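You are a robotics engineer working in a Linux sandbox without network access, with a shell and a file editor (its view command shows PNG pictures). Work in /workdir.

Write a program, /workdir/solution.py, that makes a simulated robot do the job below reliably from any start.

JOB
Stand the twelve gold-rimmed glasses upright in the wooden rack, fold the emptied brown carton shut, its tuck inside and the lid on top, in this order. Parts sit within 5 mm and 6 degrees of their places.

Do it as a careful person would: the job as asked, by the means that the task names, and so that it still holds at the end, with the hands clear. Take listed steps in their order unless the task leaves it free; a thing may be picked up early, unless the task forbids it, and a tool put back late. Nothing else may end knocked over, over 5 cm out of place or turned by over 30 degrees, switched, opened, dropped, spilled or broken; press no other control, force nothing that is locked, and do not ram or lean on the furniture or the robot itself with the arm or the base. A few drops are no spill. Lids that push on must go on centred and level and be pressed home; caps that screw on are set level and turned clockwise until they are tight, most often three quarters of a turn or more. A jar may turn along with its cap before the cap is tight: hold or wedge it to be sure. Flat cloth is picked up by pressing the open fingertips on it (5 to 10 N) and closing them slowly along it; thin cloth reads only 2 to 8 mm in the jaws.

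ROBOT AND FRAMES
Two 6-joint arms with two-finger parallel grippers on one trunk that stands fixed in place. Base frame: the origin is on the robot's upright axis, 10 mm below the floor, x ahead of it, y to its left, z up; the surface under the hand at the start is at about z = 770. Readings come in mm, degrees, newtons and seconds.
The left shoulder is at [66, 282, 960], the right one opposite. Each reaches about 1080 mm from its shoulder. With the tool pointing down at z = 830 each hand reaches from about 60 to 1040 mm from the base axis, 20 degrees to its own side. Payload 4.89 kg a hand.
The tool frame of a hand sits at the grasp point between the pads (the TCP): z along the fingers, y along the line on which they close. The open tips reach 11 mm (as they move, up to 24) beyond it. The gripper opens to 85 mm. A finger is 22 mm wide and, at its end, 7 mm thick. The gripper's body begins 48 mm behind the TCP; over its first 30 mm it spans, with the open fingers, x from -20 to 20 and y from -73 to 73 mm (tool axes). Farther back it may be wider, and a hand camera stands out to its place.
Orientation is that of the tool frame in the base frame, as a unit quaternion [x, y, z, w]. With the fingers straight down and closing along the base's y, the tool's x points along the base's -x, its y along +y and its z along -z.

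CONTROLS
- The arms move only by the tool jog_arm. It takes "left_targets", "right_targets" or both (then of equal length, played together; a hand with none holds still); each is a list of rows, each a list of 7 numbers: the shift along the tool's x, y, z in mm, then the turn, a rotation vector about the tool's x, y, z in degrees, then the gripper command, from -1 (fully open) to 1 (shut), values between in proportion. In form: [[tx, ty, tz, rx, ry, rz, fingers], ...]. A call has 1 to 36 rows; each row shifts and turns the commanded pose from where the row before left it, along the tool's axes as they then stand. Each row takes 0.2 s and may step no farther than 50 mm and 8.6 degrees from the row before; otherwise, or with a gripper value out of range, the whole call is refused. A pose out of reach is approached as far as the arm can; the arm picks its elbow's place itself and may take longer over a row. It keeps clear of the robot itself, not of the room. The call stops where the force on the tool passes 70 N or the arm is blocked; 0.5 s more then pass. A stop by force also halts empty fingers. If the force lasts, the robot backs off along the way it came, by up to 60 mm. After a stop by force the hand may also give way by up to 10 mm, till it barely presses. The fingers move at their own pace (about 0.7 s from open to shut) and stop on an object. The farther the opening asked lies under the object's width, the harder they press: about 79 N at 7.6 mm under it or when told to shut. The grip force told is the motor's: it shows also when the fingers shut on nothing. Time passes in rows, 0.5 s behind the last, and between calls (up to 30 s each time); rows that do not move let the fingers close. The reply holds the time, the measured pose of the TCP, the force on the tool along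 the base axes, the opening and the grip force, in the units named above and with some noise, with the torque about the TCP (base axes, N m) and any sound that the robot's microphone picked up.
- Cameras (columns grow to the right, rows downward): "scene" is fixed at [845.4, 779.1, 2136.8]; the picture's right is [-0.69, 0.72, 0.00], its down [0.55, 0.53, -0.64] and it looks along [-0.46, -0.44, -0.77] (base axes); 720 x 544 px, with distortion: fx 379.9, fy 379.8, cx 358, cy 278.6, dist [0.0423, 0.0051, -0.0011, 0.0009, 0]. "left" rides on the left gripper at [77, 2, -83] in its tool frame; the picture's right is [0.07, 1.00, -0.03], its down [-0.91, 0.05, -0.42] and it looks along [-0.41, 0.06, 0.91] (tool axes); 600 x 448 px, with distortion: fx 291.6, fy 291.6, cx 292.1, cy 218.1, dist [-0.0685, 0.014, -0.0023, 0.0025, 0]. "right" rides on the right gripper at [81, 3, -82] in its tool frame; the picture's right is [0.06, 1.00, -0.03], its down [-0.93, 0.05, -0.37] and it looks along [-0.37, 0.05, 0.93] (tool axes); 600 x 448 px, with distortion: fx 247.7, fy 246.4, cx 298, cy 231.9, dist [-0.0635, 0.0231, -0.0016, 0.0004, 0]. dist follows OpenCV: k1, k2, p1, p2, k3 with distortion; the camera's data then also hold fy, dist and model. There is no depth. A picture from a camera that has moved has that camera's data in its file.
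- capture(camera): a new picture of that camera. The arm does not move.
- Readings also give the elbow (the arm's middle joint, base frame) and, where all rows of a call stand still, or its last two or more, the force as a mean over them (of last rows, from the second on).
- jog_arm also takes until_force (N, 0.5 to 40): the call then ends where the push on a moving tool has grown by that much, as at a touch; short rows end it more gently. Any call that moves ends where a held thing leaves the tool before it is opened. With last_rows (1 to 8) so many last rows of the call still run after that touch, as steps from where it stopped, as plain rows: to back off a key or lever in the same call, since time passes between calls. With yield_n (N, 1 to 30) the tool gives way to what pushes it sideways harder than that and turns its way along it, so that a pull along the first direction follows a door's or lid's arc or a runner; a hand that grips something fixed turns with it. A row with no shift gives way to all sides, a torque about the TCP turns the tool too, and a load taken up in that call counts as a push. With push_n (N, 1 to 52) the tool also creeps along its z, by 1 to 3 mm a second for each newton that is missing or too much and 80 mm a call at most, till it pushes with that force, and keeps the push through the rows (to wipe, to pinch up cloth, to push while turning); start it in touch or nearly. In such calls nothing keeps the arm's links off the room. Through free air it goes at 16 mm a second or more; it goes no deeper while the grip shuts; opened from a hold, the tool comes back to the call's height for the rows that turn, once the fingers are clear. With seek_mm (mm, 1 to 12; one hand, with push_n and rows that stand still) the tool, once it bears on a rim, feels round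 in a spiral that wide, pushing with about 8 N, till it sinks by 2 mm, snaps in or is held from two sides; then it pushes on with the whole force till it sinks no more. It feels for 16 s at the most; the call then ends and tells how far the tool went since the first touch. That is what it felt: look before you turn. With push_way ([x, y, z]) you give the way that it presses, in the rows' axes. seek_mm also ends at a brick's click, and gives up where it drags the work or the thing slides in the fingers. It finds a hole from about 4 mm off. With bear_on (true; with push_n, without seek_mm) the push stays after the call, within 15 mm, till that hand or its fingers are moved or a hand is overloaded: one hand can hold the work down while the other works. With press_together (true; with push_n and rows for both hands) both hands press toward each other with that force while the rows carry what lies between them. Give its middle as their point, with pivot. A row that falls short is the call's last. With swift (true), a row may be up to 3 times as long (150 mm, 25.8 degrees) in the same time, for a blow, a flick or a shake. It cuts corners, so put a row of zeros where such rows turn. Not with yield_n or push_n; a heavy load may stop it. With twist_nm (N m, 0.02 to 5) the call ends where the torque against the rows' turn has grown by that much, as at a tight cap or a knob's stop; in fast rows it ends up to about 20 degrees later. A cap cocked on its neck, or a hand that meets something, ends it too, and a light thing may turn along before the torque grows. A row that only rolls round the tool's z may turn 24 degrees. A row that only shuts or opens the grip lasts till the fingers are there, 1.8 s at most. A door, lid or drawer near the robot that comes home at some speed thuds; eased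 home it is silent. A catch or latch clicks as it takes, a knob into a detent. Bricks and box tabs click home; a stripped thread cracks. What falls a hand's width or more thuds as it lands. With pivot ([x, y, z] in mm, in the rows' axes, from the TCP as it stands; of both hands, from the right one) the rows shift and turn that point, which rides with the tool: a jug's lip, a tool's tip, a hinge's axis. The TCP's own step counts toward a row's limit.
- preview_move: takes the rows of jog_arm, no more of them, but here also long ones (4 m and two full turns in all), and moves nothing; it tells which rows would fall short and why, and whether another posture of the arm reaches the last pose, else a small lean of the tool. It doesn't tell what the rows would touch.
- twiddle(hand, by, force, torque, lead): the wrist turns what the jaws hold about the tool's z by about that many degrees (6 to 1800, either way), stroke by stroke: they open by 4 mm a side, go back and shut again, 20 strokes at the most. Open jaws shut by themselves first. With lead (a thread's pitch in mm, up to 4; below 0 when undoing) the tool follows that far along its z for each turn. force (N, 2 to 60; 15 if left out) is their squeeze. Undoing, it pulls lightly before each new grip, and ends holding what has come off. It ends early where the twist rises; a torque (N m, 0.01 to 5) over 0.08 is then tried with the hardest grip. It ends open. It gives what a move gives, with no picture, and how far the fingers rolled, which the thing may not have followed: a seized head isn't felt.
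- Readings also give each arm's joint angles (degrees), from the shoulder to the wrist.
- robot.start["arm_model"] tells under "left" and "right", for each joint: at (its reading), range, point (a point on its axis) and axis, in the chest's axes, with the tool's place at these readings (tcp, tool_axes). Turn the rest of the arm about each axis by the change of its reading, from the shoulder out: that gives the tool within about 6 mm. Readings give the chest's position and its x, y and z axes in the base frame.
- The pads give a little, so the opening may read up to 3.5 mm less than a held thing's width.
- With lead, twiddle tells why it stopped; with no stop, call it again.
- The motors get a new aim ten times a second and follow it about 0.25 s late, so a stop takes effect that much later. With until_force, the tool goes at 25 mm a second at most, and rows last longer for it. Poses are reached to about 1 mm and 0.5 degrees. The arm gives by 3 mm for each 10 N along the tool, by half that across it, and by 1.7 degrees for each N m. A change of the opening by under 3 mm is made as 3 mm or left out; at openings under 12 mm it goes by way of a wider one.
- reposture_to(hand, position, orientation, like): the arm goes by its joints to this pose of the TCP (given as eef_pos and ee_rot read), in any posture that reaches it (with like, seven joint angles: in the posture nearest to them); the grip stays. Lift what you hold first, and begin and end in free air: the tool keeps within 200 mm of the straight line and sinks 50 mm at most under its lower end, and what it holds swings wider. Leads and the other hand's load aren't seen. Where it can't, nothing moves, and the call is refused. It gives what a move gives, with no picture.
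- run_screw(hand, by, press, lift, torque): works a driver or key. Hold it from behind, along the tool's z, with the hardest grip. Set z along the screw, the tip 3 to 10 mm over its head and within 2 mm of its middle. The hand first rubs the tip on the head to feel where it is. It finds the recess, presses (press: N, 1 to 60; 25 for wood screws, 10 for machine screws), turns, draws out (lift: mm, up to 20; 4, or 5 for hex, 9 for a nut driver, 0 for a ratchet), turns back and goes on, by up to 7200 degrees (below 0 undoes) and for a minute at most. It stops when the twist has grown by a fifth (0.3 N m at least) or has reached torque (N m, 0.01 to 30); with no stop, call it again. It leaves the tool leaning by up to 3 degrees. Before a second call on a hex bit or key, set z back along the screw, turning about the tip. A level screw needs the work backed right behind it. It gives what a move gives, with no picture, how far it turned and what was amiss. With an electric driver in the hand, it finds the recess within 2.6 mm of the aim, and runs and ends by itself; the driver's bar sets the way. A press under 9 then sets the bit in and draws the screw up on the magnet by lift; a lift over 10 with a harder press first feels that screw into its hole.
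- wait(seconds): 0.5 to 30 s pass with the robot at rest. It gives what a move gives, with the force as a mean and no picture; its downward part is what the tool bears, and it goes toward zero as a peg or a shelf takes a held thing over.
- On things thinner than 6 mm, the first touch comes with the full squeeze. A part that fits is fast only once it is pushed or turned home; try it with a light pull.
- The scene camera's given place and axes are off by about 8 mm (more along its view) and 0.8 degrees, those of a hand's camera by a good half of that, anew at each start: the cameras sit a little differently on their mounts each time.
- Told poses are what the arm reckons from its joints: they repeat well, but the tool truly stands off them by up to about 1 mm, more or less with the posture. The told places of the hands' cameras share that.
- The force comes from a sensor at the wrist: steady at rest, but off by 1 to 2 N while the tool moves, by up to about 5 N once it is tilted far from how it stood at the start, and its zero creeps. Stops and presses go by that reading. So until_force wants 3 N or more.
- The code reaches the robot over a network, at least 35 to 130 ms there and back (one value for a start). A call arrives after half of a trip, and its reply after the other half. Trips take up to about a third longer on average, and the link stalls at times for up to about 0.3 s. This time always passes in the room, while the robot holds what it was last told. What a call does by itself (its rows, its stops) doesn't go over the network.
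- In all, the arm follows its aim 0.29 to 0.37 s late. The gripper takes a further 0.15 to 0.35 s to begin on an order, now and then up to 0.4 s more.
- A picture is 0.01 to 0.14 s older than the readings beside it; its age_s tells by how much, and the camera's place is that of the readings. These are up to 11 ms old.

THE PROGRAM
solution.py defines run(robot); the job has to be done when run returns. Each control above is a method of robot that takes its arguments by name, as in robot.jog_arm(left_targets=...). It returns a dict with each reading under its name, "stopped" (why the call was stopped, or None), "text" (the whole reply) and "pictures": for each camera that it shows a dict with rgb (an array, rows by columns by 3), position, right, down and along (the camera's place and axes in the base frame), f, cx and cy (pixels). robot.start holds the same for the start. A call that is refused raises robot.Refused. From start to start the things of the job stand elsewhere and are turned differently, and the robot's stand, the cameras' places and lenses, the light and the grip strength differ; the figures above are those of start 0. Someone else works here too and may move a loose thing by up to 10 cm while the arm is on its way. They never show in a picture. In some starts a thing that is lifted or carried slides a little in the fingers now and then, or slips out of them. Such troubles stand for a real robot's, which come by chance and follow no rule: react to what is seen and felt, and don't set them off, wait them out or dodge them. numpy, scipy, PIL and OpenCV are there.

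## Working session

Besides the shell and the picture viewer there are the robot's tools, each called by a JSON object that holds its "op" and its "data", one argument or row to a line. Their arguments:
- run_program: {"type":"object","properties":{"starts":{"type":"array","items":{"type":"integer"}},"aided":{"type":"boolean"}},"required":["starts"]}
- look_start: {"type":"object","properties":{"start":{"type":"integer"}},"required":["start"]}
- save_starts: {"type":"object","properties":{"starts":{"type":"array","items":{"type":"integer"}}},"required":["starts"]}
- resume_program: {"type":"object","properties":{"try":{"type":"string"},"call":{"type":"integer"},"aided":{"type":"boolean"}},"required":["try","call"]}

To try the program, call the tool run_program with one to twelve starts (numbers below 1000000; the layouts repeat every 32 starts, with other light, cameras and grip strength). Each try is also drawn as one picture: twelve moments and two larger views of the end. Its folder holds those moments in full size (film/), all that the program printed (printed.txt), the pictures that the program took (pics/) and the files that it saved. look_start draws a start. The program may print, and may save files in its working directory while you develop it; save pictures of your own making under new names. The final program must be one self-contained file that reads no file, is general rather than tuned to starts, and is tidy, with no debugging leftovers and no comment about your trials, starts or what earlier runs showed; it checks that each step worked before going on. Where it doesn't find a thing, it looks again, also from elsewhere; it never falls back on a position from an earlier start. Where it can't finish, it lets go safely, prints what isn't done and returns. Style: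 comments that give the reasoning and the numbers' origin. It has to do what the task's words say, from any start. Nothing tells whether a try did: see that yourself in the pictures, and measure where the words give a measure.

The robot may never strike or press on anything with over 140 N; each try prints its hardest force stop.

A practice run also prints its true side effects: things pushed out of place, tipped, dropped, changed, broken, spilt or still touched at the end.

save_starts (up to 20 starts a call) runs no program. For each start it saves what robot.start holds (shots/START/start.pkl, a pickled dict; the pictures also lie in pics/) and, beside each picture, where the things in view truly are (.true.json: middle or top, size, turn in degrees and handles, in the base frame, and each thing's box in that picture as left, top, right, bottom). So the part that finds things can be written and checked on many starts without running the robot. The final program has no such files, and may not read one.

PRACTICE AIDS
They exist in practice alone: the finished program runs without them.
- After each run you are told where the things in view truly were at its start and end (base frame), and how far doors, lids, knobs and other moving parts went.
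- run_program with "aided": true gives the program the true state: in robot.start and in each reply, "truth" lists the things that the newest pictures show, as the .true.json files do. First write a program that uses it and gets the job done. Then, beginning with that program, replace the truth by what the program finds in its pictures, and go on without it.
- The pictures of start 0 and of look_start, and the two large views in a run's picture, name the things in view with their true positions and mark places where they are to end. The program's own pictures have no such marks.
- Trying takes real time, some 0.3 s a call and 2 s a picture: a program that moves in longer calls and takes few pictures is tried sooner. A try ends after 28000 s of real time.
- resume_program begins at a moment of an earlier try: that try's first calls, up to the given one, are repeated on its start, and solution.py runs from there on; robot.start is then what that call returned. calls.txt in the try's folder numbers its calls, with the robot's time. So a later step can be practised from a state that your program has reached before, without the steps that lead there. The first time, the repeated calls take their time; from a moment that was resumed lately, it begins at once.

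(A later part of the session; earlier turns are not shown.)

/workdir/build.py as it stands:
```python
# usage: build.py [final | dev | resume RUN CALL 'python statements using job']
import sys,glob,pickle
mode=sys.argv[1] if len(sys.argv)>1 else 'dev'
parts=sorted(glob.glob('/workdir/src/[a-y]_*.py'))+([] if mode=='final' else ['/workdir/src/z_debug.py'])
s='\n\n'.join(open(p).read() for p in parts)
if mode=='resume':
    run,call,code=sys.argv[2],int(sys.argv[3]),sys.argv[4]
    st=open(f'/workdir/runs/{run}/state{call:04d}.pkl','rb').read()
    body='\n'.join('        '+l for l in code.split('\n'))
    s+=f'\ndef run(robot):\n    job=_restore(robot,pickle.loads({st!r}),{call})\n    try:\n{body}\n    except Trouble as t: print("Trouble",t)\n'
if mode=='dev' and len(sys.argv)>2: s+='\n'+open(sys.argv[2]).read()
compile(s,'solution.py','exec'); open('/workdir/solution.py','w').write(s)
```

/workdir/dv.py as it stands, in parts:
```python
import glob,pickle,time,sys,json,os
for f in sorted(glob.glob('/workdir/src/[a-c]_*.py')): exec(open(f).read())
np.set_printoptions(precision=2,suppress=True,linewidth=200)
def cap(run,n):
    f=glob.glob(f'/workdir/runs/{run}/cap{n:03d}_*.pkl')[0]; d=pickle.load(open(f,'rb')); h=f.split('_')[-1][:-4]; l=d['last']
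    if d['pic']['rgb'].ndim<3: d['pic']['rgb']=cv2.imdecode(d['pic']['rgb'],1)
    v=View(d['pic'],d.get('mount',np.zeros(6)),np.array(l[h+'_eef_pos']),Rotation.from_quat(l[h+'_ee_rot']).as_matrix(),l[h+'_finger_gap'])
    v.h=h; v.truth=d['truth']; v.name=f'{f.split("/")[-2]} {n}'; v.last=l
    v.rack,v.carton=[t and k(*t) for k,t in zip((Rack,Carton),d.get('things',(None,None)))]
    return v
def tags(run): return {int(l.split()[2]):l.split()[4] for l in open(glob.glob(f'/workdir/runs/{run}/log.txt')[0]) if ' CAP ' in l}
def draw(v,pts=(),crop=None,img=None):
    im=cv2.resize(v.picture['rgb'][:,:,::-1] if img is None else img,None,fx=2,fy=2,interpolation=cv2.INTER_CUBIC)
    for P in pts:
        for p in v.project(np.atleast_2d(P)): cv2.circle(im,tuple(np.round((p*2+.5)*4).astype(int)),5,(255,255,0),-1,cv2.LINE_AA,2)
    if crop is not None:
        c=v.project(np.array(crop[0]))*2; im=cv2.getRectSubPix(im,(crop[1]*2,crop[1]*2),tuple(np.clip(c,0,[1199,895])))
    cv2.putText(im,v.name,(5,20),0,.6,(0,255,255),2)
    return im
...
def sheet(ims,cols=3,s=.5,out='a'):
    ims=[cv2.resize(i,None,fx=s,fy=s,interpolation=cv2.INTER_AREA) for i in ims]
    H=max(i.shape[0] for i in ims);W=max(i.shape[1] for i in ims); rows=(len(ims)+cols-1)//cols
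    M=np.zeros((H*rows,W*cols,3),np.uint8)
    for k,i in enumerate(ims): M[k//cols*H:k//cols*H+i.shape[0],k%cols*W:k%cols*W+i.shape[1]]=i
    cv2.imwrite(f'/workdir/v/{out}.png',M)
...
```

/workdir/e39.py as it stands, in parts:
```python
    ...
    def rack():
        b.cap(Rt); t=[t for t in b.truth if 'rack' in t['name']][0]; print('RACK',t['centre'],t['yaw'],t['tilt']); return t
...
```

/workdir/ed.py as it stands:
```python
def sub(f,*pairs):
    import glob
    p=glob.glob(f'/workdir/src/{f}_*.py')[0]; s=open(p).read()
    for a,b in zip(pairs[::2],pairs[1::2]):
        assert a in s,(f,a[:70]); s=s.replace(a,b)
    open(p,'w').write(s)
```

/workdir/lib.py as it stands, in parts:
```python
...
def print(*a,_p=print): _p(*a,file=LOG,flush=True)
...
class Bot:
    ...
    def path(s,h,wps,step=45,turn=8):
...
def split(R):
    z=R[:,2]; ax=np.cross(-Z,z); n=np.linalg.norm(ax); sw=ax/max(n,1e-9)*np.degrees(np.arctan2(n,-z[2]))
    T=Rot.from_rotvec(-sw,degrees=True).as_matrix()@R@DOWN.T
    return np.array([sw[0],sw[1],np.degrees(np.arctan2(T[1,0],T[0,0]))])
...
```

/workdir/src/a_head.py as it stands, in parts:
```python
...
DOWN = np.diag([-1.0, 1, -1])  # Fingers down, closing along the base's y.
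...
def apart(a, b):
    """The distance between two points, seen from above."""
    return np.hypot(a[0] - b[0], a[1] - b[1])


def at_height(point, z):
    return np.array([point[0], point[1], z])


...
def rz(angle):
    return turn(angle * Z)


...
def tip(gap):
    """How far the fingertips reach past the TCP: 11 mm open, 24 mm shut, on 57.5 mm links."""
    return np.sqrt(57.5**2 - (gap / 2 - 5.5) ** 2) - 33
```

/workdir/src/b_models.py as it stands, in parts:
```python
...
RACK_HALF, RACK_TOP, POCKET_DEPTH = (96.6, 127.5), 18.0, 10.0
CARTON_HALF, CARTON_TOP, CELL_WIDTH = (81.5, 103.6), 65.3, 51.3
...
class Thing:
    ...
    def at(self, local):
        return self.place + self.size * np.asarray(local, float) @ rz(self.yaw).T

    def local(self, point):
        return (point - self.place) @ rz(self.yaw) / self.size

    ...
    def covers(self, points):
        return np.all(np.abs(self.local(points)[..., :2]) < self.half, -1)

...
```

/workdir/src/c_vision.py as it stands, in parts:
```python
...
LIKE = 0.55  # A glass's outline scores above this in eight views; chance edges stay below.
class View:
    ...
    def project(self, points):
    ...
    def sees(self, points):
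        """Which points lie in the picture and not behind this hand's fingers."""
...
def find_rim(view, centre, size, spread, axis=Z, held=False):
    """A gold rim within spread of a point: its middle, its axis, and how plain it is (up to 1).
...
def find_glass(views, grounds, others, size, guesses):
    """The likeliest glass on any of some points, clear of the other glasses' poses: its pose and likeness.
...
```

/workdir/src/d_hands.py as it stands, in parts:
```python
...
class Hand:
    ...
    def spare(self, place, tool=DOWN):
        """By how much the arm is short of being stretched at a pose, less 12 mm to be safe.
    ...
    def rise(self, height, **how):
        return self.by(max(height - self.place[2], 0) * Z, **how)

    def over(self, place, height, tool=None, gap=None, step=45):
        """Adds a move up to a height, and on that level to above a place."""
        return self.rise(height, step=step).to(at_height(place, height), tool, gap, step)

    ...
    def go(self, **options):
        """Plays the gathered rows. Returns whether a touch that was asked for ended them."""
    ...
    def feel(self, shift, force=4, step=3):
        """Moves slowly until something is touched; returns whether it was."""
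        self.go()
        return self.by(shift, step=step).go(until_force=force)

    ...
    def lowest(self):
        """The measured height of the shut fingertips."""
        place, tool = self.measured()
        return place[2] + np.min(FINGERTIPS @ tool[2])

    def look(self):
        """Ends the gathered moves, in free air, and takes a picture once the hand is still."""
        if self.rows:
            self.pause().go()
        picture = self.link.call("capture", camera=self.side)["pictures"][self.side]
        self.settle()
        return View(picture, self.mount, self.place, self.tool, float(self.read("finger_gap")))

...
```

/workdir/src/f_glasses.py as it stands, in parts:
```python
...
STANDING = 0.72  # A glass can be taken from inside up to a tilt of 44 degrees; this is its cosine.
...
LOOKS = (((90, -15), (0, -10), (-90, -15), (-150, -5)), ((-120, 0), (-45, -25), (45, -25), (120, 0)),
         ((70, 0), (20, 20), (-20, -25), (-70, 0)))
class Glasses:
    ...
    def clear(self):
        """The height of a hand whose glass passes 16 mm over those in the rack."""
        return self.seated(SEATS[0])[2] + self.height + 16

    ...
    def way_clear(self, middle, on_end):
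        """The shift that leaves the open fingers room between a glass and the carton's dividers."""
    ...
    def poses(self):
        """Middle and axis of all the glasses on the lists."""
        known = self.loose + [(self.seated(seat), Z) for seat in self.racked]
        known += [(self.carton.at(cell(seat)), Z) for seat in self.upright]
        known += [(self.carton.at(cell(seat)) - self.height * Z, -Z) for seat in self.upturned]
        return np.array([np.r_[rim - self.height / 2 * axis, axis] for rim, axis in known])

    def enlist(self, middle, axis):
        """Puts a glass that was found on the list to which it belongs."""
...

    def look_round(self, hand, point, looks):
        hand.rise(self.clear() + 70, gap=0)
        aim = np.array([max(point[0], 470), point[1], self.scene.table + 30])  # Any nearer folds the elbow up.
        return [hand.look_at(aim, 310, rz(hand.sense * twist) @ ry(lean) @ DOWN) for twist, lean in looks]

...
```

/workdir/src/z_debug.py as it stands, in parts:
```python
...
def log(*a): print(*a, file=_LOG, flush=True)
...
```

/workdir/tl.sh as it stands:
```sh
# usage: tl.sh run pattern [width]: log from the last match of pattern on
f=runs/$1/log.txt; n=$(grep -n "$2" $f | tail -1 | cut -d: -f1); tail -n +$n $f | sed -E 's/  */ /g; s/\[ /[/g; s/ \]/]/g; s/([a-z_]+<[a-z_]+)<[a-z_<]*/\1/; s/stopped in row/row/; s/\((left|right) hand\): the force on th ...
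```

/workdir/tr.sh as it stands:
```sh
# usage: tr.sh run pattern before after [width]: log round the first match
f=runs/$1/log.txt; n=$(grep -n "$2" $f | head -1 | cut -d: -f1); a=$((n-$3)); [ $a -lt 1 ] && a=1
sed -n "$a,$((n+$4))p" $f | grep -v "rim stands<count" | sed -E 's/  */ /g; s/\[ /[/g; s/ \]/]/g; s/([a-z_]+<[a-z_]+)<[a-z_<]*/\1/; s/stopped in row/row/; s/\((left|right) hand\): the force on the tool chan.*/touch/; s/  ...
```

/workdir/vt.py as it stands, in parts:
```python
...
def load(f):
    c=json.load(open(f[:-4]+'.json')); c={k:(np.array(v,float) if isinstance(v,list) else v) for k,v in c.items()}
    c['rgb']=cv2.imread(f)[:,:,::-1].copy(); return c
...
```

{"op": "run_program", "data": {
  "starts": [103,104,106,108,110],
  "aided": true
}}

```text
start 103: the program ran to its end; ended at 1594 s after 703 calls; force stops 0; side effects: none; picture: runs/101_start103/film.png
truly, at the start (base frame, mm): wooden glass rack middle [655.0, -73.0, 767.0], turned -88.0 degrees; gold-rimmed shot glass middle [794.0, 293.0, 792.0], turned -90.0 degrees; gold-rimmed shot glass middle [794.0, 241.0, 792.0], turned -90.0 degrees; gold-rimmed shot glass middle [794.0, 188.0, 792.0], turned -90.0 degrees; gold-rimmed shot glass middle [794.0, 135.0, 792.0], turned -90.0 degrees; gold-rimmed shot glass middle [740.0, 294.0, 792.0], turned -90.0 degrees; gold-rimmed shot glass middle [740.0, 241.0, 792.0], turned -90.0 degrees; gold-rimmed shot glass middle [740.0, 188.0, 792.0], turned -90.0 degrees; gold-rimmed shot glass middle [740.0, 136.0, 792.0], turned -90.0 degrees; gold-rimmed shot glass middle [686.0, 294.0, 792.0], turned -90.0 degrees; gold-rimmed shot glass middle [686.0, 241.0, 792.0], turned -90.0 degrees; gold-rimmed shot glass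 middle [686.0, 188.0, 792.0], turned -90.0 degrees; gold-rimmed shot glass middle [685.0, 136.0, 792.0], turned -90.0 degrees; brown carton middle [740.0, 215.0, 791.0], turned -90.0 degrees; kitchen scale tare button middle [556.0, 481.0, 776.0], slid to -0.0 (shut 0.0, open 2.0); kitchen scale middle [653.0, 511.0, 766.0], turned -106.0 degrees
truly, at the end (base frame, mm): wooden glass rack middle [655.0, -73.0, 767.0], turned -88.0 degrees; gold-rimmed shot glass middle [715.0, 26.0, 798.0], turned -89.0 degrees; gold-rimmed shot glass middle [794.0, 242.0, 792.0], turned -90.0 degrees; gold-rimmed shot glass middle [589.0, 20.0, 798.0], turned -91.0 degrees; gold-rimmed shot glass middle [794.0, 137.0, 792.0], turned -90.0 degrees; gold-rimmed shot glass middle [740.0, 295.0, 792.0], turned -90.0 degrees; gold-rimmed shot glass middle [655.0, -42.0, 798.0], turned -89.0 degrees; gold-rimmed shot glass middle [436.0, 9.0, 779.0], turned -129.0 degrees; gold-rimmed shot glass middle [594.0, -107.0, 798.0], turned -90.0 degrees; gold-rimmed shot glass middle [652.0, 22.0, 798.0], turned -90.0 degrees; gold-rimmed shot glass middle [719.0, -103.0, 798.0], turned 53.0 degrees; gold-rimmed shot glass middle [591.0, -44.0, 798.0], turned -90.0 degrees; gold-rimmed shot glass middle [718.0, -38.0, 798.0], turned 52.0 degrees; brown carton middle [740.0, 216.0, 791.0], turned -90.0 degrees; brown carton slotted tuck middle [542.0, 217.0, 769.0], turned to 40.1 degrees (shut 0.0, open 80.0); brown carton top flap middle [562.0, 217.0, 760.0], turned to 88.5 degrees (shut 0.0, open 100.0)
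truly, parts that move: kitchen scale tare button slides from 0 (shut) to 2 (open) mm: -0 at the start, -0 to -0 on the way, -0 at the end; brown carton lid turns from 0 (shut) to 100 (open) degrees: 60 at the start, 60 to 60.4 on the way, 60.4 at the end; brown carton front wall turns from 0 (shut) to 90 (open) degrees: 90 at the start, 90 to 90 on the way, 90 at the end; brown carton slotted tuck turns from 0 (shut) to 80 (open) degrees: 40 at the start, 40 to 40.1 on the way, 40.1 at the end; brown carton top flap turns from 0 (shut) to 100 (open) degrees: 87.1 at the start, 87.1 to 88.5 on the way, 88.5 at the end; brown carton back wall turns from 0 (shut) to 90 (open) degrees: 40.1 at the start, 40.1 to 41.8 on the way, 41.8 at the end; spare carton top flap turns from 0 (shut) to 100 (open) degrees: -0 at the start, -0 to -0 on the way, -0 at the end
Trouble: drop
Trouble: drop
Trouble: a glass was not found
Trouble: a glass was not found
Trouble: a glass was not found
Not done: 4 of the glasses are not in the rack; the carton is not shut

start 104: the program ran to its end; ended at 1152 s after 500 calls; force stops 0; side effects: none; picture: runs/101_start104/film.png
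truly, at the start (base frame, mm): wooden glass rack middle [747.0, -97.0, 763.0], turned -97.0 degrees; gold-rimmed shot glass middle [847.0, 270.0, 787.0], turned -84.0 degrees; gold-rimmed shot glass middle [852.0, 220.0, 787.0], turned -84.0 degrees; gold-rimmed shot glass middle [857.0, 170.0, 787.0], turned -84.0 degrees; gold-rimmed shot glass middle [863.0, 120.0, 787.0], turned -84.0 degrees; gold-rimmed shot glass middle [795.0, 265.0, 787.0], turned -84.0 degrees; gold-rimmed shot glass middle [800.0, 215.0, 787.0], turned -84.0 degrees; gold-rimmed shot glass middle [806.0, 165.0, 787.0], turned -84.0 degrees; gold-rimmed shot glass middle [811.0, 115.0, 787.0], turned -84.0 degrees; gold-rimmed shot glass middle [744.0, 260.0, 787.0], turned -84.0 degrees; gold-rimmed shot glass middle [749.0, 209.0, 787.0], turned -84.0 degrees; gold-rimmed shot glass middle [754.0, 159.0, 787.0], turned -84.0 degrees; gold-rimmed shot glass middle [759.0, 109.0, 787.0], turned -84.0 degrees; brown carton middle [803.0, 190.0, 786.0], turned -84.0 degrees; brown carton slotted tuck middle [615.0, 170.0, 766.0], turned to 40.0 degrees (shut 0.0, open 80.0); brown carton top flap middle [634.0, 172.0, 758.0], turned to 87.0 degrees (shut 0.0, open 100.0)
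truly, at the end (base frame, mm): wooden glass rack middle [639.0, 117.0, 832.0], turned 7.0 degrees; gold-rimmed shot glass middle [555.0, 45.0, 862.0], turned 19.0 degrees; gold-rimmed shot glass middle [727.0, 128.0, 863.0], turned 150.0 degrees; gold-rimmed shot glass middle [735.0, 68.0, 863.0], turned 20.0 degrees; gold-rimmed shot glass middle [608.0, 113.0, 863.0], turned 132.0 degrees; gold-rimmed shot glass middle [721.0, 188.0, 863.0], turned 147.0 degrees; gold-rimmed shot glass middle [669.0, 120.0, 863.0], turned 2.0 degrees; gold-rimmed shot glass middle [661.0, 180.0, 863.0], turned 147.0 degrees; gold-rimmed shot glass middle [675.0, 61.0, 863.0], turned 20.0 degrees; gold-rimmed shot glass middle [550.0, 105.0, 862.0], turned 20.0 degrees; gold-rimmed shot glass middle [601.0, 174.0, 863.0], turned 148.0 degrees; gold-rimmed shot glass middle [615.0, 54.0, 862.0], turned 21.0 degrees; gold-rimmed shot glass middle [541.0, 166.0, 862.0], turned 148.0 degrees; brown carton middle [654.0, 159.0, 786.0], turned -83.0 degrees; brown carton top flap middle [600.0, 152.0, 821.0], turned to -0.0 degrees (shut 0.0, open 100.0); brown carton front wall middle [575.0, 149.0, 788.0], turned to 0.4 degrees (shut 0.0, open 90.0)
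truly, parts that move: brown carton slotted tuck turns from 0 (shut) to 80 (open) degrees: 40 at the start, -1.9 to 40.2 on the way, -0 at the end; brown carton top flap turns from 0 (shut) to 100 (open) degrees: 87 at the start, -0 to 91.2 on the way, -0 at the end; brown carton front wall turns from 0 (shut) to 90 (open) degrees: 90 at the start, 0.4 to 90 on the way, 0.4 at the end; brown carton lid turns from 0 (shut) to 100 (open) degrees: 60 at the start, -0 to 60.6 on the way, -0 at the end; brown carton back wall turns from 0 (shut) to 90 (open) degrees: 40.1 at the start, 40.1 to 42.4 on the way, 42.4 at the end; kitchen scale tare button slides from 0 (shut) to 2 (open) mm: -0 at the start, -0 to -0 on the way, -0 at the end
Trouble: drop
Trouble: drop
Trouble: drop
Done.

start 106: the program ran to its end; ended at 1343 s after 576 calls; force stops 0; side effects: none; picture: runs/101_start106/film.png
truly, at the start (base frame, mm): wooden glass rack middle [742.0, 2.0, 768.0], turned -78.0 degrees; gold-rimmed shot glass middle [831.0, 376.0, 794.0], turned -78.0 degrees; gold-rimmed shot glass middle [842.0, 324.0, 794.0], turned -78.0 degrees; gold-rimmed shot glass middle [853.0, 272.0, 794.0], turned -78.0 degrees; gold-rimmed shot glass middle [863.0, 220.0, 794.0], turned -78.0 degrees; gold-rimmed shot glass middle [778.0, 365.0, 794.0], turned -78.0 degrees; gold-rimmed shot glass middle [788.0, 313.0, 794.0], turned -78.0 degrees; gold-rimmed shot glass middle [799.0, 261.0, 794.0], turned -78.0 degrees; gold-rimmed shot glass middle [810.0, 209.0, 794.0], turned -78.0 degrees; gold-rimmed shot glass middle [724.0, 353.0, 794.0], turned -78.0 degrees; gold-rimmed shot glass middle [735.0, 301.0, 794.0], turned -78.0 degrees; gold-rimmed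 shot glass middle [746.0, 250.0, 794.0], turned -78.0 degrees; gold-rimmed shot glass middle [756.0, 198.0, 794.0], turned -78.0 degrees; brown carton middle [794.0, 287.0, 793.0], turned -78.0 degrees; kitchen scale tare button middle [567.0, 502.0, 778.0], slid to -0.0 (shut 0.0, open 2.0); kitchen scale middle [654.0, 554.0, 768.0], turned -92.0 degrees
truly, at the end (base frame, mm): wooden glass rack middle [613.0, 197.0, 841.0], turned 13.0 degrees; gold-rimmed shot glass middle [506.0, 236.0, 873.0], turned 13.0 degrees; gold-rimmed shot glass middle [719.0, 155.0, 873.0], turned 24.0 degrees; gold-rimmed shot glass middle [643.0, 204.0, 873.0], turned 13.0 degrees; gold-rimmed shot glass middle [706.0, 219.0, 873.0], turned 153.0 degrees; gold-rimmed shot glass middle [581.0, 191.0, 873.0], turned 8.0 degrees; gold-rimmed shot glass middle [658.0, 140.0, 873.0], turned 13.0 degrees; gold-rimmed shot glass middle [691.0, 281.0, 873.0], turned 154.0 degrees; gold-rimmed shot glass middle [520.0, 174.0, 873.0], turned 14.0 degrees; gold-rimmed shot glass middle [595.0, 128.0, 873.0], turned 12.0 degrees; gold-rimmed shot glass middle [629.0, 266.0, 873.0], turned 157.0 degrees; gold-rimmed shot glass middle [535.0, 111.0, 873.0], turned 14.0 degrees; gold-rimmed shot glass middle [569.0, 251.0, 873.0], turned -21.0 degrees; brown carton middle [626.0, 243.0, 793.0], turned -77.0 degrees; brown carton top flap middle [570.0, 230.0, 829.0], turned to -0.0 degrees (shut 0.0, open 100.0); brown carton front wall middle [544.0, 224.0, 795.0], turned to 0.4 degrees (shut 0.0, open 90.0)
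truly, parts that move: kitchen scale tare button slides from 0 (shut) to 2 (open) mm: -0 at the start, -0 to -0 on the way, -0 at the end; brown carton slotted tuck turns from 0 (shut) to 80 (open) degrees: 40 at the start, -0.1 to 40.2 on the way, -0 at the end; brown carton top flap turns from 0 (shut) to 100 (open) degrees: 87.1 at the start, -0 to 91.3 on the way, -0 at the end; brown carton front wall turns from 0 (shut) to 90 (open) degrees: 90 at the start, 0.4 to 90 on the way, 0.4 at the end; brown carton lid turns from 0 (shut) to 100 (open) degrees: 60 at the start, -0 to 60.6 on the way, -0 at the end; brown carton back wall turns from 0 (shut) to 90 (open) degrees: 40.2 at the start, 40.2 to 42.3 on the way, 42.3 at the end
Trouble: drop
Trouble: drop
Trouble: drop
Trouble: drop
Done.

start 108: the program ran to its end; ended at 1983 s after 872 calls; force stops 0; side effects: none; picture: runs/101_start108/film.png
truly, at the start (base frame, mm): wooden glass rack middle [707.0, -47.0, 775.0], turned -91.0 degrees; gold-rimmed shot glass middle [843.0, 309.0, 802.0], turned -90.0 degrees; gold-rimmed shot glass middle [844.0, 253.0, 802.0], turned -90.0 degrees; gold-rimmed shot glass middle [844.0, 198.0, 802.0], turned -90.0 degrees; gold-rimmed shot glass middle [844.0, 143.0, 802.0], turned -90.0 degrees; gold-rimmed shot glass middle [786.0, 308.0, 802.0], turned -90.0 degrees; gold-rimmed shot glass middle [787.0, 253.0, 802.0], turned -90.0 degrees; gold-rimmed shot glass middle [787.0, 198.0, 802.0], turned -90.0 degrees; gold-rimmed shot glass middle [787.0, 142.0, 802.0], turned -90.0 degrees; gold-rimmed shot glass middle [729.0, 308.0, 802.0], turned -90.0 degrees; gold-rimmed shot glass middle [730.0, 253.0, 802.0], turned -90.0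 degrees; gold-rimmed shot glass middle [730.0, 197.0, 802.0], turned -90.0 degrees; gold-rimmed shot glass middle [730.0, 142.0, 802.0], turned -90.0 degrees; brown carton middle [787.0, 225.0, 801.0], turned -90.0 degrees; kitchen scale tare button middle [620.0, 475.0, 785.0], slid to -0.0 (shut 0.0, open 2.0); round tray middle [683.0, -394.0, 777.0], turned -71.0 degrees
truly, at the end (base frame, mm): wooden glass rack middle [707.0, -47.0, 775.0], turned -91.0 degrees; gold-rimmed shot glass middle [775.0, 52.0, 808.0], turned -90.0 degrees; gold-rimmed shot glass middle [867.0, 252.0, 791.0], turned -100.0 degrees; gold-rimmed shot glass middle [707.0, -13.0, 808.0], turned -89.0 degrees; gold-rimmed shot glass middle [706.0, -148.0, 808.0], turned 55.0 degrees; gold-rimmed shot glass middle [706.0, -79.0, 808.0], turned 50.0 degrees; gold-rimmed shot glass middle [638.0, -80.0, 808.0], turned -90.0 degrees; gold-rimmed shot glass middle [773.0, -147.0, 808.0], turned 50.0 degrees; gold-rimmed shot glass middle [709.0, 53.0, 808.0], turned -89.0 degrees; gold-rimmed shot glass middle [641.0, -14.0, 808.0], turned -89.0 degrees; gold-rimmed shot glass middle [774.0, -80.0, 808.0], turned -136.0 degrees; gold-rimmed shot glass middle [642.0, 54.0, 808.0], turned -89.0 degrees; gold-rimmed shot glass middle [776.0, -14.0, 808.0], turned 49.0 degrees; brown carton middle [788.0, 227.0, 801.0], turned -89.0 degrees; brown carton slotted tuck middle [580.0, 225.0, 777.0], turned to 40.2 degrees (shut 0.0, open 80.0); brown carton top flap middle [602.0, 225.0, 768.0], turned to 89.5 degrees (shut 0.0, open 100.0)
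truly, parts that move: kitchen scale tare button slides from 0 (shut) to 2 (open) mm: -0 at the start, -0 to -0 on the way, -0 at the end; brown carton lid turns from 0 (shut) to 100 (open) degrees: 60 at the start, 53 to 60.7 on the way, 53 at the end; brown carton slotted tuck turns from 0 (shut) to 80 (open) degrees: 40 at the start, 40 to 40.2 on the way, 40.2 at the end; brown carton top flap turns from 0 (shut) to 100 (open) degrees: 87.1 at the start, 87.1 to 89.5 on the way, 89.5 at the end; brown carton front wall turns from 0 (shut) to 90 (open) degrees: 90 at the start, 90 to 90 on the way, 90 at the end; brown carton back wall turns from 0 (shut) to 90 (open) degrees: 40.2 at the start, 40.2 to 90 on the way, 90 at the end; spare carton top flap turns from 0 (shut) to 100 (open) degrees: -0 at the start, -0 to -0 on the way, -0 at the end
Trouble: drop
Trouble: drop
Trouble: drop
Trouble: drop
Trouble: a glass was not found
Trouble: a glass was not found
Trouble: a glass was not found
Not done: 1 of the glasses are not in the rack; the carton is not shut

start 110: the program ran to its end; ended at 769 s after 356 calls; force stops 0; side effects: none; picture: runs/101_start110/film.png
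truly, at the start (base frame, mm): wooden glass rack middle [736.0, -139.0, 770.0], turned -87.0 degrees; gold-rimmed shot glass middle [884.0, 236.0, 794.0], turned -91.0 degrees; gold-rimmed shot glass middle [884.0, 185.0, 794.0], turned -91.0 degrees; gold-rimmed shot glass middle [883.0, 133.0, 794.0], turned -91.0 degrees; gold-rimmed shot glass middle [883.0, 82.0, 794.0], turned -91.0 degrees; gold-rimmed shot glass middle [831.0, 236.0, 794.0], turned -91.0 degrees; gold-rimmed shot glass middle [831.0, 185.0, 794.0], turned -91.0 degrees; gold-rimmed shot glass middle [830.0, 134.0, 794.0], turned -91.0 degrees; gold-rimmed shot glass middle [830.0, 82.0, 794.0], turned -91.0 degrees; gold-rimmed shot glass middle [778.0, 237.0, 794.0], turned -91.0 degrees; gold-rimmed shot glass middle [778.0, 186.0, 794.0], turned -91.0 degrees; gold-rimmed shot glass middle [778.0, 134.0, 794.0], turned -91.0 degrees; gold-rimmed shot glass middle [777.0, 83.0, 794.0], turned -91.0 degrees; brown carton middle [831.0, 159.0, 793.0], turned -91.0 degrees; kitchen scale tare button middle [694.0, 373.0, 780.0], slid to -0.0 (shut 0.0, open 2.0); kitchen scale middle [786.0, 418.0, 770.0], turned -96.0 degrees
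truly, at the end (base frame, mm): wooden glass rack middle [736.0, -139.0, 770.0], turned -87.0 degrees; gold-rimmed shot glass middle [793.0, -43.0, 800.0], turned -90.0 degrees; gold-rimmed shot glass middle [873.0, 146.0, 794.0], turned -90.0 degrees; gold-rimmed shot glass middle [735.0, -108.0, 800.0], turned -91.0 degrees; gold-rimmed shot glass middle [874.0, 44.0, 794.0], turned -90.0 degrees; gold-rimmed shot glass middle [821.0, 198.0, 794.0], turned -90.0 degrees; gold-rimmed shot glass middle [675.0, -173.0, 800.0], turned -90.0 degrees; gold-rimmed shot glass middle [821.0, 95.0, 794.0], turned -90.0 degrees; gold-rimmed shot glass middle [732.0, -46.0, 800.0], turned -90.0 degrees; gold-rimmed shot glass middle [674.0, -112.0, 800.0], turned -89.0 degrees; gold-rimmed shot glass middle [600.0, -145.0, 782.0], turned -144.0 degrees; gold-rimmed shot glass middle [671.0, -49.0, 800.0], turned -91.0 degrees; gold-rimmed shot glass middle [797.0, -105.0, 800.0], turned 53.0 degrees; brown carton middle [821.0, 121.0, 793.0], turned -90.0 degrees; kitchen scale tare button middle [694.0, 373.0, 780.0], slid to -0.0 (shut 0.0, open 2.0); brown carton slotted tuck middle [621.0, 121.0, 772.0], turned to 2.2 degrees (shut 0.0, open 80.0)
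truly, parts that move: kitchen scale tare button slides from 0 (shut) to 2 (open) mm: -0 at the start, -0 to -0 on the way, -0 at the end; brown carton lid turns from 0 (shut) to 100 (open) degrees: 60 at the start, 60 to 60.3 on the way, 60.3 at the end; brown carton front wall turns from 0 (shut) to 90 (open) degrees: 90 at the start, 89.9 to 90 on the way, 90 at the end; brown carton slotted tuck turns from 0 (shut) to 80 (open) degrees: 40 at the start, 1.8 to 40.1 on the way, 2.2 at the end; brown carton back wall turns from 0 (shut) to 90 (open) degrees: 40.1 at the start, 40.1 to 41.5 on the way, 41.5 at the end; brown carton top flap turns from 0 (shut) to 100 (open) degrees: 87.1 at the start, 87.1 to 91.2 on the way, 91.2 at the end
Trouble: drop
Trouble: the fingers did not get round a lying glass
Trouble: the fingers did not get round a lying glass
Trouble: the fingers did not get round a lying glass
Not done: 5 of the glasses are not in the rack; the carton is not shut
```

```bash
cd /workdir && for s in 103 108; do echo "# $s"; ./tl.sh 101_start$s DROP 110 | grep "DROP\|glass n\|TROUBLE rec" | head -16; done; echo "# 110"; ./tr.sh 101_start110 "TROUBLE rack_loose" 9 0 | grep -v look_at; python3 - <<'EOF'
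import sys; sys.path.insert(0,'/workdir')
from dv import *
ims=[]
for run,p in (('101_start103',[436,9,779]),('101_start108',[867,252,791]),('101_start110',[600,-145,782])):
    ns=[n for n,t in tags(run).items() if 'look_round' in t]; k=0
    for n in ns[::-1]:
        v=cap(run,n); T=[t for t in v.truth if 'shot' in t['name'] and np.linalg.norm(np.subtract(t['centre'],p))<12]
        if T and v.sees(np.array([p],float))[0] and np.linalg.norm(v.project(np.array(p,float))-[300,180])<170:
            ims.append(draw(v,crop=(p,150))); k+=1
            if k==1: print(run,T[0]['centre'],T[0]['tilt'],T[0]['yaw'])
            if k==4: break
    while k<4: ims.append(np.zeros((300,300,3),np.uint8)); k+=1
sheet(ims,4,.8)
EOF
```

```text
# 103
DROP look<approach 9
 glass n4 [439.9 11.4 773.1] [-70.6 70.8 -1.] q0.33 true (8, 86)
 glass n8 [440.1 10.8 774.] [-70.4 71. 2.8] q0.31 true (7, 86)
 glass n12 [439.9 10.9 773.4] [-70.6 70.7 3.8] q0.35 true (7, 86)
 glass n4 [648.9 -230.9 785.8] [-93.2 -5.3 -35.8] q0.40 true (136, 0)
 glass n8 [653.8 -229.6 775.8] [-96.5 -8.2 -25.] q0.29 true (138, 0)
 glass n12 [660.1 -230. 773.2] [-99.3 -11.3 1.5] q0.33 true (142, 0)
 glass n4 [805.5 194.4 806.4] [98.7 -3.6 15.9] q0.40 true (51, 180)
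 glass n8 [581.9 93.4 775.4] [-97.5 -3.7 21.8] q0.23 true (77, 0)
 glass n12 [577.7 89.3 773.4] [-99.8 -4.4 4.1] q0.22 true (74, 0)
 glass n4 [659.5 -229.8 774.1] [-99.3 -8.9 7.7] q0.43 true (141, 0)
 glass n8 [659.8 -229.4 774.] [-99.2 -8.8 9.1] q0.35 true (141, 0)
 glass n12 [659.4 -229.6 773.7] [-99.3 -10. 6.9] q0.37 true (141, 0)
 glass n4 [616.4 360.6 775.4] [3.1 -97.9 20.] q0.37 true (141, 180)
 glass n8 [616.6 360.4 775.4] [2.6 -97.6 21.5] q0.21 true (141, 180)
 glass n12 [581.3 95.1 773.6] [99.8 -4.5 4.3] q0.19 true (79, 0)
# 108
DROP feel<make_room 8
 glass n4 [734. 256.1 833.9] [-99.7 -7.1 -0.7] q0.39 true (140, 88)
 glass n8 [868.1 252.9 789.3] [-98.4 15.7 8.5] q0.28 true (2, 88)
 glass n12 [867.8 252. 789.3] [-98.8 13.8 7.1] q0.36 true (2, 88)
 glass n4 [639.9 -142.9 807.2] [3. -9.7 -99.5] q0.30 true (63, 0)
 glass n8 [675. -209.1 784.2] [-99.1 -2.3 13.] q0.27 true (72, 0)
 glass n12 [675.3 -210.2 783.6] [-99.6 -1.6 8.6] q0.35 true (74, 0)
 glass n4 [870.9 251.1 786.9] [-99.7 5.1 -6.3] q0.37 true (6, 88)
 glass n8 [866.1 252.6 791.2] [-98.5 17.4 1.7] q0.28 true (1, 88)
 glass n12 [866.5 252.3 791.4] [-98.5 17.3 1.1] q0.35 true (1, 88)
 glass n4 [679.4 -209. 785.9] [-96.8 0.8 25.2] q0.35 true (70, 0)
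 glass n8 [675.1 -209.7 783.7] [-99.5 -2.4 9.8] q0.31 true (73, 0)
 glass n12 [675.2 -210.3 783.8] [-99.6 -1.7 9.2] q0.36 true (74, 0)
 glass n4 [601.5 147.6 784.8] [-98.4 -5. -17.1] q0.28 true (105, 0)
 glass n8 [662.7 370.1 797.5] [-42.5 62.1 65.9] q0.20 true (236, 88)
 glass n12 [610.9 300.6 786.1] [-2.8 97.8 20.7] q0.09 true (250, 0)
# 110
 glass n8 [600.1 -144.7 781.3] [8. -99.1 10.6] q1.01 true (1, 86)
c248 l t529 rack_loose<unpack [499.2 300.7 999.9] e [-0.8 0.7 -0.1] F [0.3 -0.5 -0.5] gap 0.0 
== rack_loose () after call 248
c249 l t533 feel<take_by_side [599.1 -129.2 863.3] e [0.2 0.2 -0.4] F [0.3 -0.9 0.4] gap 62.0 
c250 l t537 feel<take_by_side [599.3 -129.1 807.6] e [0.4 0.3 18.9] F [0.3 -0.3 0.6] gap 62.0 row 16 touch
!! TROUBLE rack_loose Trouble('the fingers did not get round a lying glass')
101_start103 [436.0, 9.0, 779.0] 86 -129.0
101_start108 [867.0, 252.0, 791.0] 88 -100.0
101_start110 [600.0, -145.0, 782.0] 86 -144.0
```

View /workdir/v/a.png

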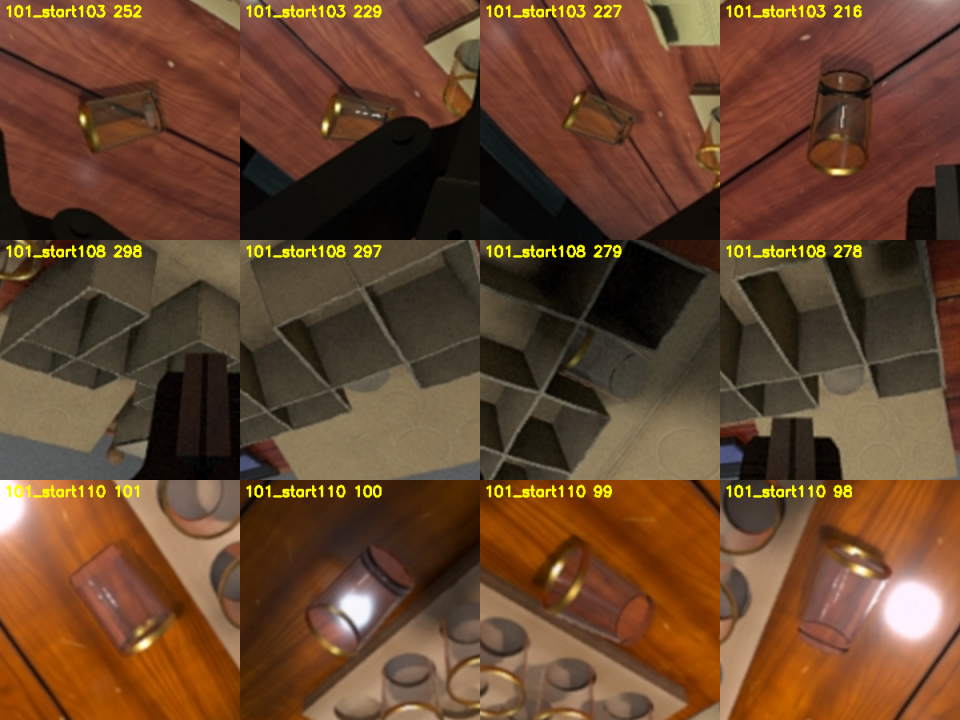

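```bash
cd /workdir && cat > /tmp/e.py <<'EOF'
from ed import sub
sub('c',
'''    Gold holds less blue than all else, and clear glass adds some to card and wood. Steps of 3 % count
    in full. Edges and lines have no sense, so they are counted twice round. Known rims are left out.
''','''    Gold holds less blue than all else, and clear glass tints its ground. Steps of 3 % count in full.
    Edges and lines have no sense, so they are counted twice round. Known rims are left out.
''',
'''        fit = ((edge + line) * back + step) * back
''','''        fit = ((edge + line) * back + [step, -step]) * back  # The ground's colour decides the tint's sense.
''',
'''    return np.average(support, (0, 2), weights) * np.minimum(seen / 0.75, 1)
''','''    return np.einsum("vspk,vpk->sp", support, weights).max(0) / np.sum(weights, (0, 2)) * np.minimum(seen / 0.75, 1)
''')
sub('f',
'''    def way_clear(self, middle, on_end):
        """The shift that leaves the open fingers room between a glass and the carton's dividers."""
        u, v, w = self.carton.local(middle)
        beyond = CARTON_HALF[0] + 45
        if w > CARTON_TOP - 20 or abs(v) > CARTON_HALF[1] + 40 or abs(u) > beyond:
            end = u
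        elif abs(v) < CARTON_HALF[1] and u > 26:
            end = beyond
        else:
            end = -26 if on_end and self.carton.covers(middle) else -beyond
        return self.carton.at([end, v, w]) - middle
''','''    def way_clear(self, middle, axis, on_end):
        """The shift that leaves the open fingers room between a glass and the dividers or the rack's edge."""
        for thing, above in ((self.carton, CARTON_TOP - 20), (self.rack, RACK_TOP + 15)):
            u, v, w = thing.local(middle)
            beyond = thing.half[0] + 46 + 26 * abs(axis @ rz(thing.yaw) @ Y)  # They spread across a lying glass.
            if w < above and abs(v) < thing.half[1] + 45 and abs(u) < beyond - 11:
                if abs(v) < thing.half[1] and u > 26:
                    end = beyond
                else:
                    end = -26 if on_end and thing.covers(middle) else -beyond  # The middle of a double cell will do.
                return thing.at([end, v, w]) - middle
        return np.zeros(3)
''',
'self.way_clear(middle, on_end)','self.way_clear(middle, axis, on_end)',
'''    def search_cells(self):
''','''    def probe(self, hand, point):
        """The height at which the shut fingers, coming down to a point, touch something; else minus infinity."""
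        high = self.clear() + 60
        if hand.spare(at_height(point, high)) < 0:
            high = self.clear()
        touched = hand.over(point, high, DOWN).feel(point + tip(0) * Z - hand.place, step=5)
        height = hand.lowest() if touched else -np.inf
        hand.rise(high).go()
        return height

    def search_cells(self):
''',
'''            view = hand.over(top, self.clear(), rz(carton.yaw) @ DOWN).look()
            rim, _, plain = find_rim(view, top, self.size, 12)
            felt = hand.feel(top + (tip(0) - 8) * Z - hand.place) and abs(hand.lowest() - top[2]) < 4
            hand.rise(self.clear()).go()
            if felt or plain > 0.8:
                self.enlist((top if felt else rim) - self.height / 2 * Z, -Z if felt else Z)
                return True
''','''            if abs(self.probe(hand, top - 8 * Z) - top[2]) < 4:
                self.enlist(top - self.height / 2 * Z, -Z)
                return True
            rim, _, plain = find_rim(hand.look(), top, self.size, 12)
            if plain > 0.8:
                self.enlist(rim - self.height / 2 * Z, Z)
                return True
''',
'''        """Puts a glass on the lists if one shows within 14 cm of a point, and fresh views of it agree."""
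''','''        """Puts a glass on the lists if one shows within 14 cm of a point, and fresh views or a touch agree."""
''',
'''        for looks, like in zip(LOOKS, (np.inf, LIKE, 0.75 * LIKE)):
            views += self.look_round(hand, area, looks)
            pose, score = find_glass(views, grounds, self.poses(), self.size, guesses)
            if apart(pose, area) < 10 and score > like:
                self.enlist(pose[:3], pose[3:])
                return True
            guesses, area = guesses + [pose], pose
        return False
''','''        for looks in LOOKS:
            views += self.look_round(hand, area, looks)
            pose, score = find_glass(views, grounds, self.poses(), self.size, guesses)
            middle, axis = pose[:3], pose[3:]
            steady = guesses and apart(middle, area) < 10
            if steady and (score > LIKE or looks is LOOKS[-1] and self.borne_out(hand, middle, axis, score)):
                self.enlist(middle, axis)
                return True
            guesses, area = guesses + [pose], middle
        return False

    def borne_out(self, hand, middle, axis, score):
        """Whether a faint outline is a glass that is partly hidden; an upright one's rim never is."""
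        if axis[2] > STANDING or hand.spare(at_height(middle, self.clear())) < 0:
            return score > 0.75 * LIKE
        top = self.probe(hand, middle + 14 * Z) if score > 0.4 * LIKE else -np.inf
        on_dividers = abs(top - self.carton.at(CARTON_TOP * Z)[2]) < 3 and axis[2] > -0.95
        return 0 < top - middle[2] < 42 and not on_dividers  # Its top is 21 to 39 mm above its middle.
''')
EOF
PYTHONPATH=. python3 /tmp/e.py; cat t41.py | head -20; python3 - <<'EOF'
import pickle
c=pickle.load(open('/workdir/v/cases.pkl','rb')); print(len(c),c[0])
EOF
```

```text
from t40 import *
def grounds(v,area):
    steps=np.arange(-140,141,5)
    table=(at_height(area,v.carton.place[2])+steps[:,None,None]*X+steps[:,None]*Y).reshape(-1,3)
    return np.vstack([table]+[table[t.covers(table)]*[1,1,0]+t.at((t.top-k)*Z)*Z for t,k in ((v.rack,3),(v.carton,3),(v.carton,15))])
if __name__=='__main__':
  for r,n,G in (('087_start70',[1,4,6,8],0),('087_start70',[2,3,5,7],0),('087_start70',[1,4,6,8,2,3,5,7],0),('087_start70',[9,12,14,16],0),('087_start70',[10,11,13,15],0),('084_start70',[58,59,60,61],1)):
    vs,known,T=stray(r,n); t0=time.time()
    p,q=find_glass(vs,grounds(vs[0],[830,297]),known,vs[0].rack.size,[np.array([871,298,776,-.59,-.81,.05])]*G)
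    print(n,p,round(q,2),[round(float(likeness([(v,cv2.GaussianBlur(edge_field(v),None,1))],p[None],vs[0].rack.size)[0]),2) for v in vs],round(time.time()-t0))
14 {'run': '075_start31', 't': {'name': 'gold-rimmed shot glass', 'centre': [664.0, 173.0, 837.0], 'size': [48.0, 48.0, 67.0], 'yaw': -103.0, 'tilt': 117, 'foot_top_z': [800.0, 874.0]}, 'n': [36, 37, 38, 39, 40, 41, 42, 43]}
```

```bash
cd /workdir && cat > t49.py <<'EOF'
import os; os.environ['OMP_NUM_THREADS']=os.environ['OPENBLAS_NUM_THREADS']='1'
from dv import *
cv2.setNumThreads(1)
def known(run,n): return pickle.load(open(glob.glob(f'/workdir/runs/{run}/cap{n:03d}_*.pkl')[0],'rb'))['known']
def grounds(v,area):
    steps=np.arange(-140,141,5)
    table=(at_height(area,v.carton.place[2])+steps[:,None,None]*X+steps[:,None]*Y).reshape(-1,3)
    return np.vstack([table]+[table[t.covers(table)]*[1,1,0]+t.at((t.top-k)*Z)*Z for t,k in ((v.rack,3),(v.carton,3),(v.carton,15))])
jobs=[]
for f in sorted(glob.glob('runs/101_*/log.txt')):
    run=f.split('/')[1]; caps=[]; k=0
    for l in open(f):
        if 'DROP' in l: k=0
        if ' CAP ' in l: caps.append(int(l.split()[2]))
        if 'glass n8' in l:
            k+=1
            if k<=3: jobs.append((run,caps[-8:],[float(x) for x in l.split('[')[1].split(']')[0].split()],l.split(' q')[1].strip()))
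for run,ns,p,old in jobs[int(sys.argv[1])::2]:
    vs=[cap(run,n) for n in ns]; pose,q=find_glass(vs,grounds(vs[0],p),known(run,ns[0]),vs[0].rack.size,[])
    T=np.array([t['centre'] for v in vs for t in v.truth if 'shot' in t['name']])
    print(run[-3:],ns[0],'old',old,f'new {q:.2f} d{cdist(pose[None,:3],T).min():.0f}',flush=True)
EOF
(python3 t49.py 0 > /tmp/a0 &  python3 t49.py 1 > /tmp/a1; wait); sort /tmp/a0 /tmp/a1
```

```text
103 61 old 0.31 true (7, 86) new 0.94 d3
103 73 old 0.29 true (138, 0) new 0.28 d142
103 85 old 0.23 true (77, 0) new 0.27 d106
106 103 old 0.78 true (1, 123) new 0.78 d1
106 44 old 0.61 true (2, 86) new 0.61 d2
106 75 old 0.78 true (3, 86) new 0.78 d3
108 104 old 0.28 true (2, 88) new 0.31 d91
108 116 old 0.27 true (72, 0) new 0.27 d65
108 128 old 0.28 true (1, 88) new 0.28 d1
108 57 old 0.58 true (1, 86) new 0.58 d1
110 50 old 0.98 true (2, 86) new 0.98 d2
110 58 old 1.01 true (1, 86) new 1.01 d1
110 76 old 0.95 true (2, 86) new 0.95 d2
```

```bash
cd /workdir && grep "^== recover" runs/101_start110/log.txt runs/101_start108/log.txt; python3 build.py resume 101_start110 248 'g=job.glasses; g.rack_loose(); print(g.loose); g.rack_loose(); print(g.loose, len(g.racked))'
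```

```text
runs/101_start110/log.txt:== recover () after call 175
runs/101_start110/log.txt:== recover () after call 250
runs/101_start110/log.txt:== recover () after call 301
runs/101_start108/log.txt:== recover () after call 114
runs/101_start108/log.txt:== recover () after call 201
runs/101_start108/log.txt:== recover () after call 334
runs/101_start108/log.txt:== recover () after call 396
runs/101_start108/log.txt:== recover () after call 554
runs/101_start108/log.txt:== recover () after call 711
```

{"op": "resume_program", "data": {
  "try": "101_start110",
  "call": 248,
  "aided": true
}}

```text
start 110: the program ran to its end; ended at 631 s after 41 calls; force stops 0; side effects: none; picture: runs/102_start110/film.png
truly, at the start (base frame, mm): wooden glass rack middle [736.0, -139.0, 770.0], turned -87.0 degrees; gold-rimmed shot glass middle [884.0, 236.0, 794.0], turned -91.0 degrees; gold-rimmed shot glass middle [884.0, 185.0, 794.0], turned -91.0 degrees; gold-rimmed shot glass middle [883.0, 133.0, 794.0], turned -91.0 degrees; gold-rimmed shot glass middle [883.0, 82.0, 794.0], turned -91.0 degrees; gold-rimmed shot glass middle [831.0, 236.0, 794.0], turned -91.0 degrees; gold-rimmed shot glass middle [831.0, 185.0, 794.0], turned -91.0 degrees; gold-rimmed shot glass middle [830.0, 134.0, 794.0], turned -91.0 degrees; gold-rimmed shot glass middle [830.0, 82.0, 794.0], turned -91.0 degrees; gold-rimmed shot glass middle [778.0, 237.0, 794.0], turned -91.0 degrees; gold-rimmed shot glass middle [778.0, 186.0, 794.0], turned -91.0 degrees; gold-rimmed shot glass middle [778.0, 134.0, 794.0], turned -91.0 degrees; gold-rimmed shot glass middle [777.0, 83.0, 794.0], turned -91.0 degrees; brown carton middle [831.0, 159.0, 793.0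], turned -91.0 degrees; kitchen scale tare button middle [694.0, 373.0, 780.0], slid to -0.0 (shut 0.0, open 2.0); kitchen scale middle [786.0, 418.0, 770.0], turned -96.0 degrees
truly, at the end (base frame, mm): wooden glass rack middle [736.0, -139.0, 770.0], turned -87.0 degrees; gold-rimmed shot glass middle [793.0, -43.0, 800.0], turned -90.0 degrees; gold-rimmed shot glass middle [873.0, 146.0, 794.0], turned -90.0 degrees; gold-rimmed shot glass middle [734.0, -108.0, 800.0], turned -91.0 degrees; gold-rimmed shot glass middle [874.0, 44.0, 794.0], turned -90.0 degrees; gold-rimmed shot glass middle [821.0, 198.0, 794.0], turned -90.0 degrees; gold-rimmed shot glass middle [675.0, -173.0, 800.0], turned -90.0 degrees; gold-rimmed shot glass middle [821.0, 95.0, 794.0], turned -90.0 degrees; gold-rimmed shot glass middle [732.0, -46.0, 800.0], turned -90.0 degrees; gold-rimmed shot glass middle [674.0, -112.0, 800.0], turned -89.0 degrees; gold-rimmed shot glass middle [799.0, -168.0, 800.0], turned 34.0 degrees; gold-rimmed shot glass middle [671.0, -49.0, 800.0], turned -91.0 degrees; gold-rimmed shot glass middle [797.0, -105.0, 800.0], turned 53.0 degrees; brown carton middle [821.0, 121.0, 793.0], turned -90.0 degrees; kitchen scale tare button middle [694.0, 373.0, 780.0], slid to -0.0 (shut 0.0, open 2.0); brown carton slotted tuck middle [621.0, 121.0, 772.0], turned to 2.2 degrees (shut 0.0, open 80.0)
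truly, parts that move: kitchen scale tare button slides from 0 (shut) to 2 (open) mm: -0 at the start, -0 to -0 on the way, -0 at the end; brown carton lid turns from 0 (shut) to 100 (open) degrees: 60 at the start, 60 to 60.3 on the way, 60.3 at the end; brown carton front wall turns from 0 (shut) to 90 (open) degrees: 90 at the start, 89.9 to 90 on the way, 90 at the end; brown carton slotted tuck turns from 0 (shut) to 80 (open) degrees: 40 at the start, 1.8 to 40.1 on the way, 2.2 at the end; brown carton back wall turns from 0 (shut) to 90 (open) degrees: 40.1 at the start, 40.1 to 41.5 on the way, 41.5 at the end; brown carton top flap turns from 0 (shut) to 100 (open) degrees: 87.1 at the start, 87.1 to 91.2 on the way, 91.2 at the end
[(array([ 576.9, -177.8,  784.2]), array([ 0.1, -1. ,  0.1]))]
[] 8
```

```bash
cd /workdir && python3 build.py resume 101_start108 396 'for k in range(3):
    try: job.recover(); job.work(); break
    except Trouble as t: print(t)
print(job.undone())'
```

```text
(no output)
```

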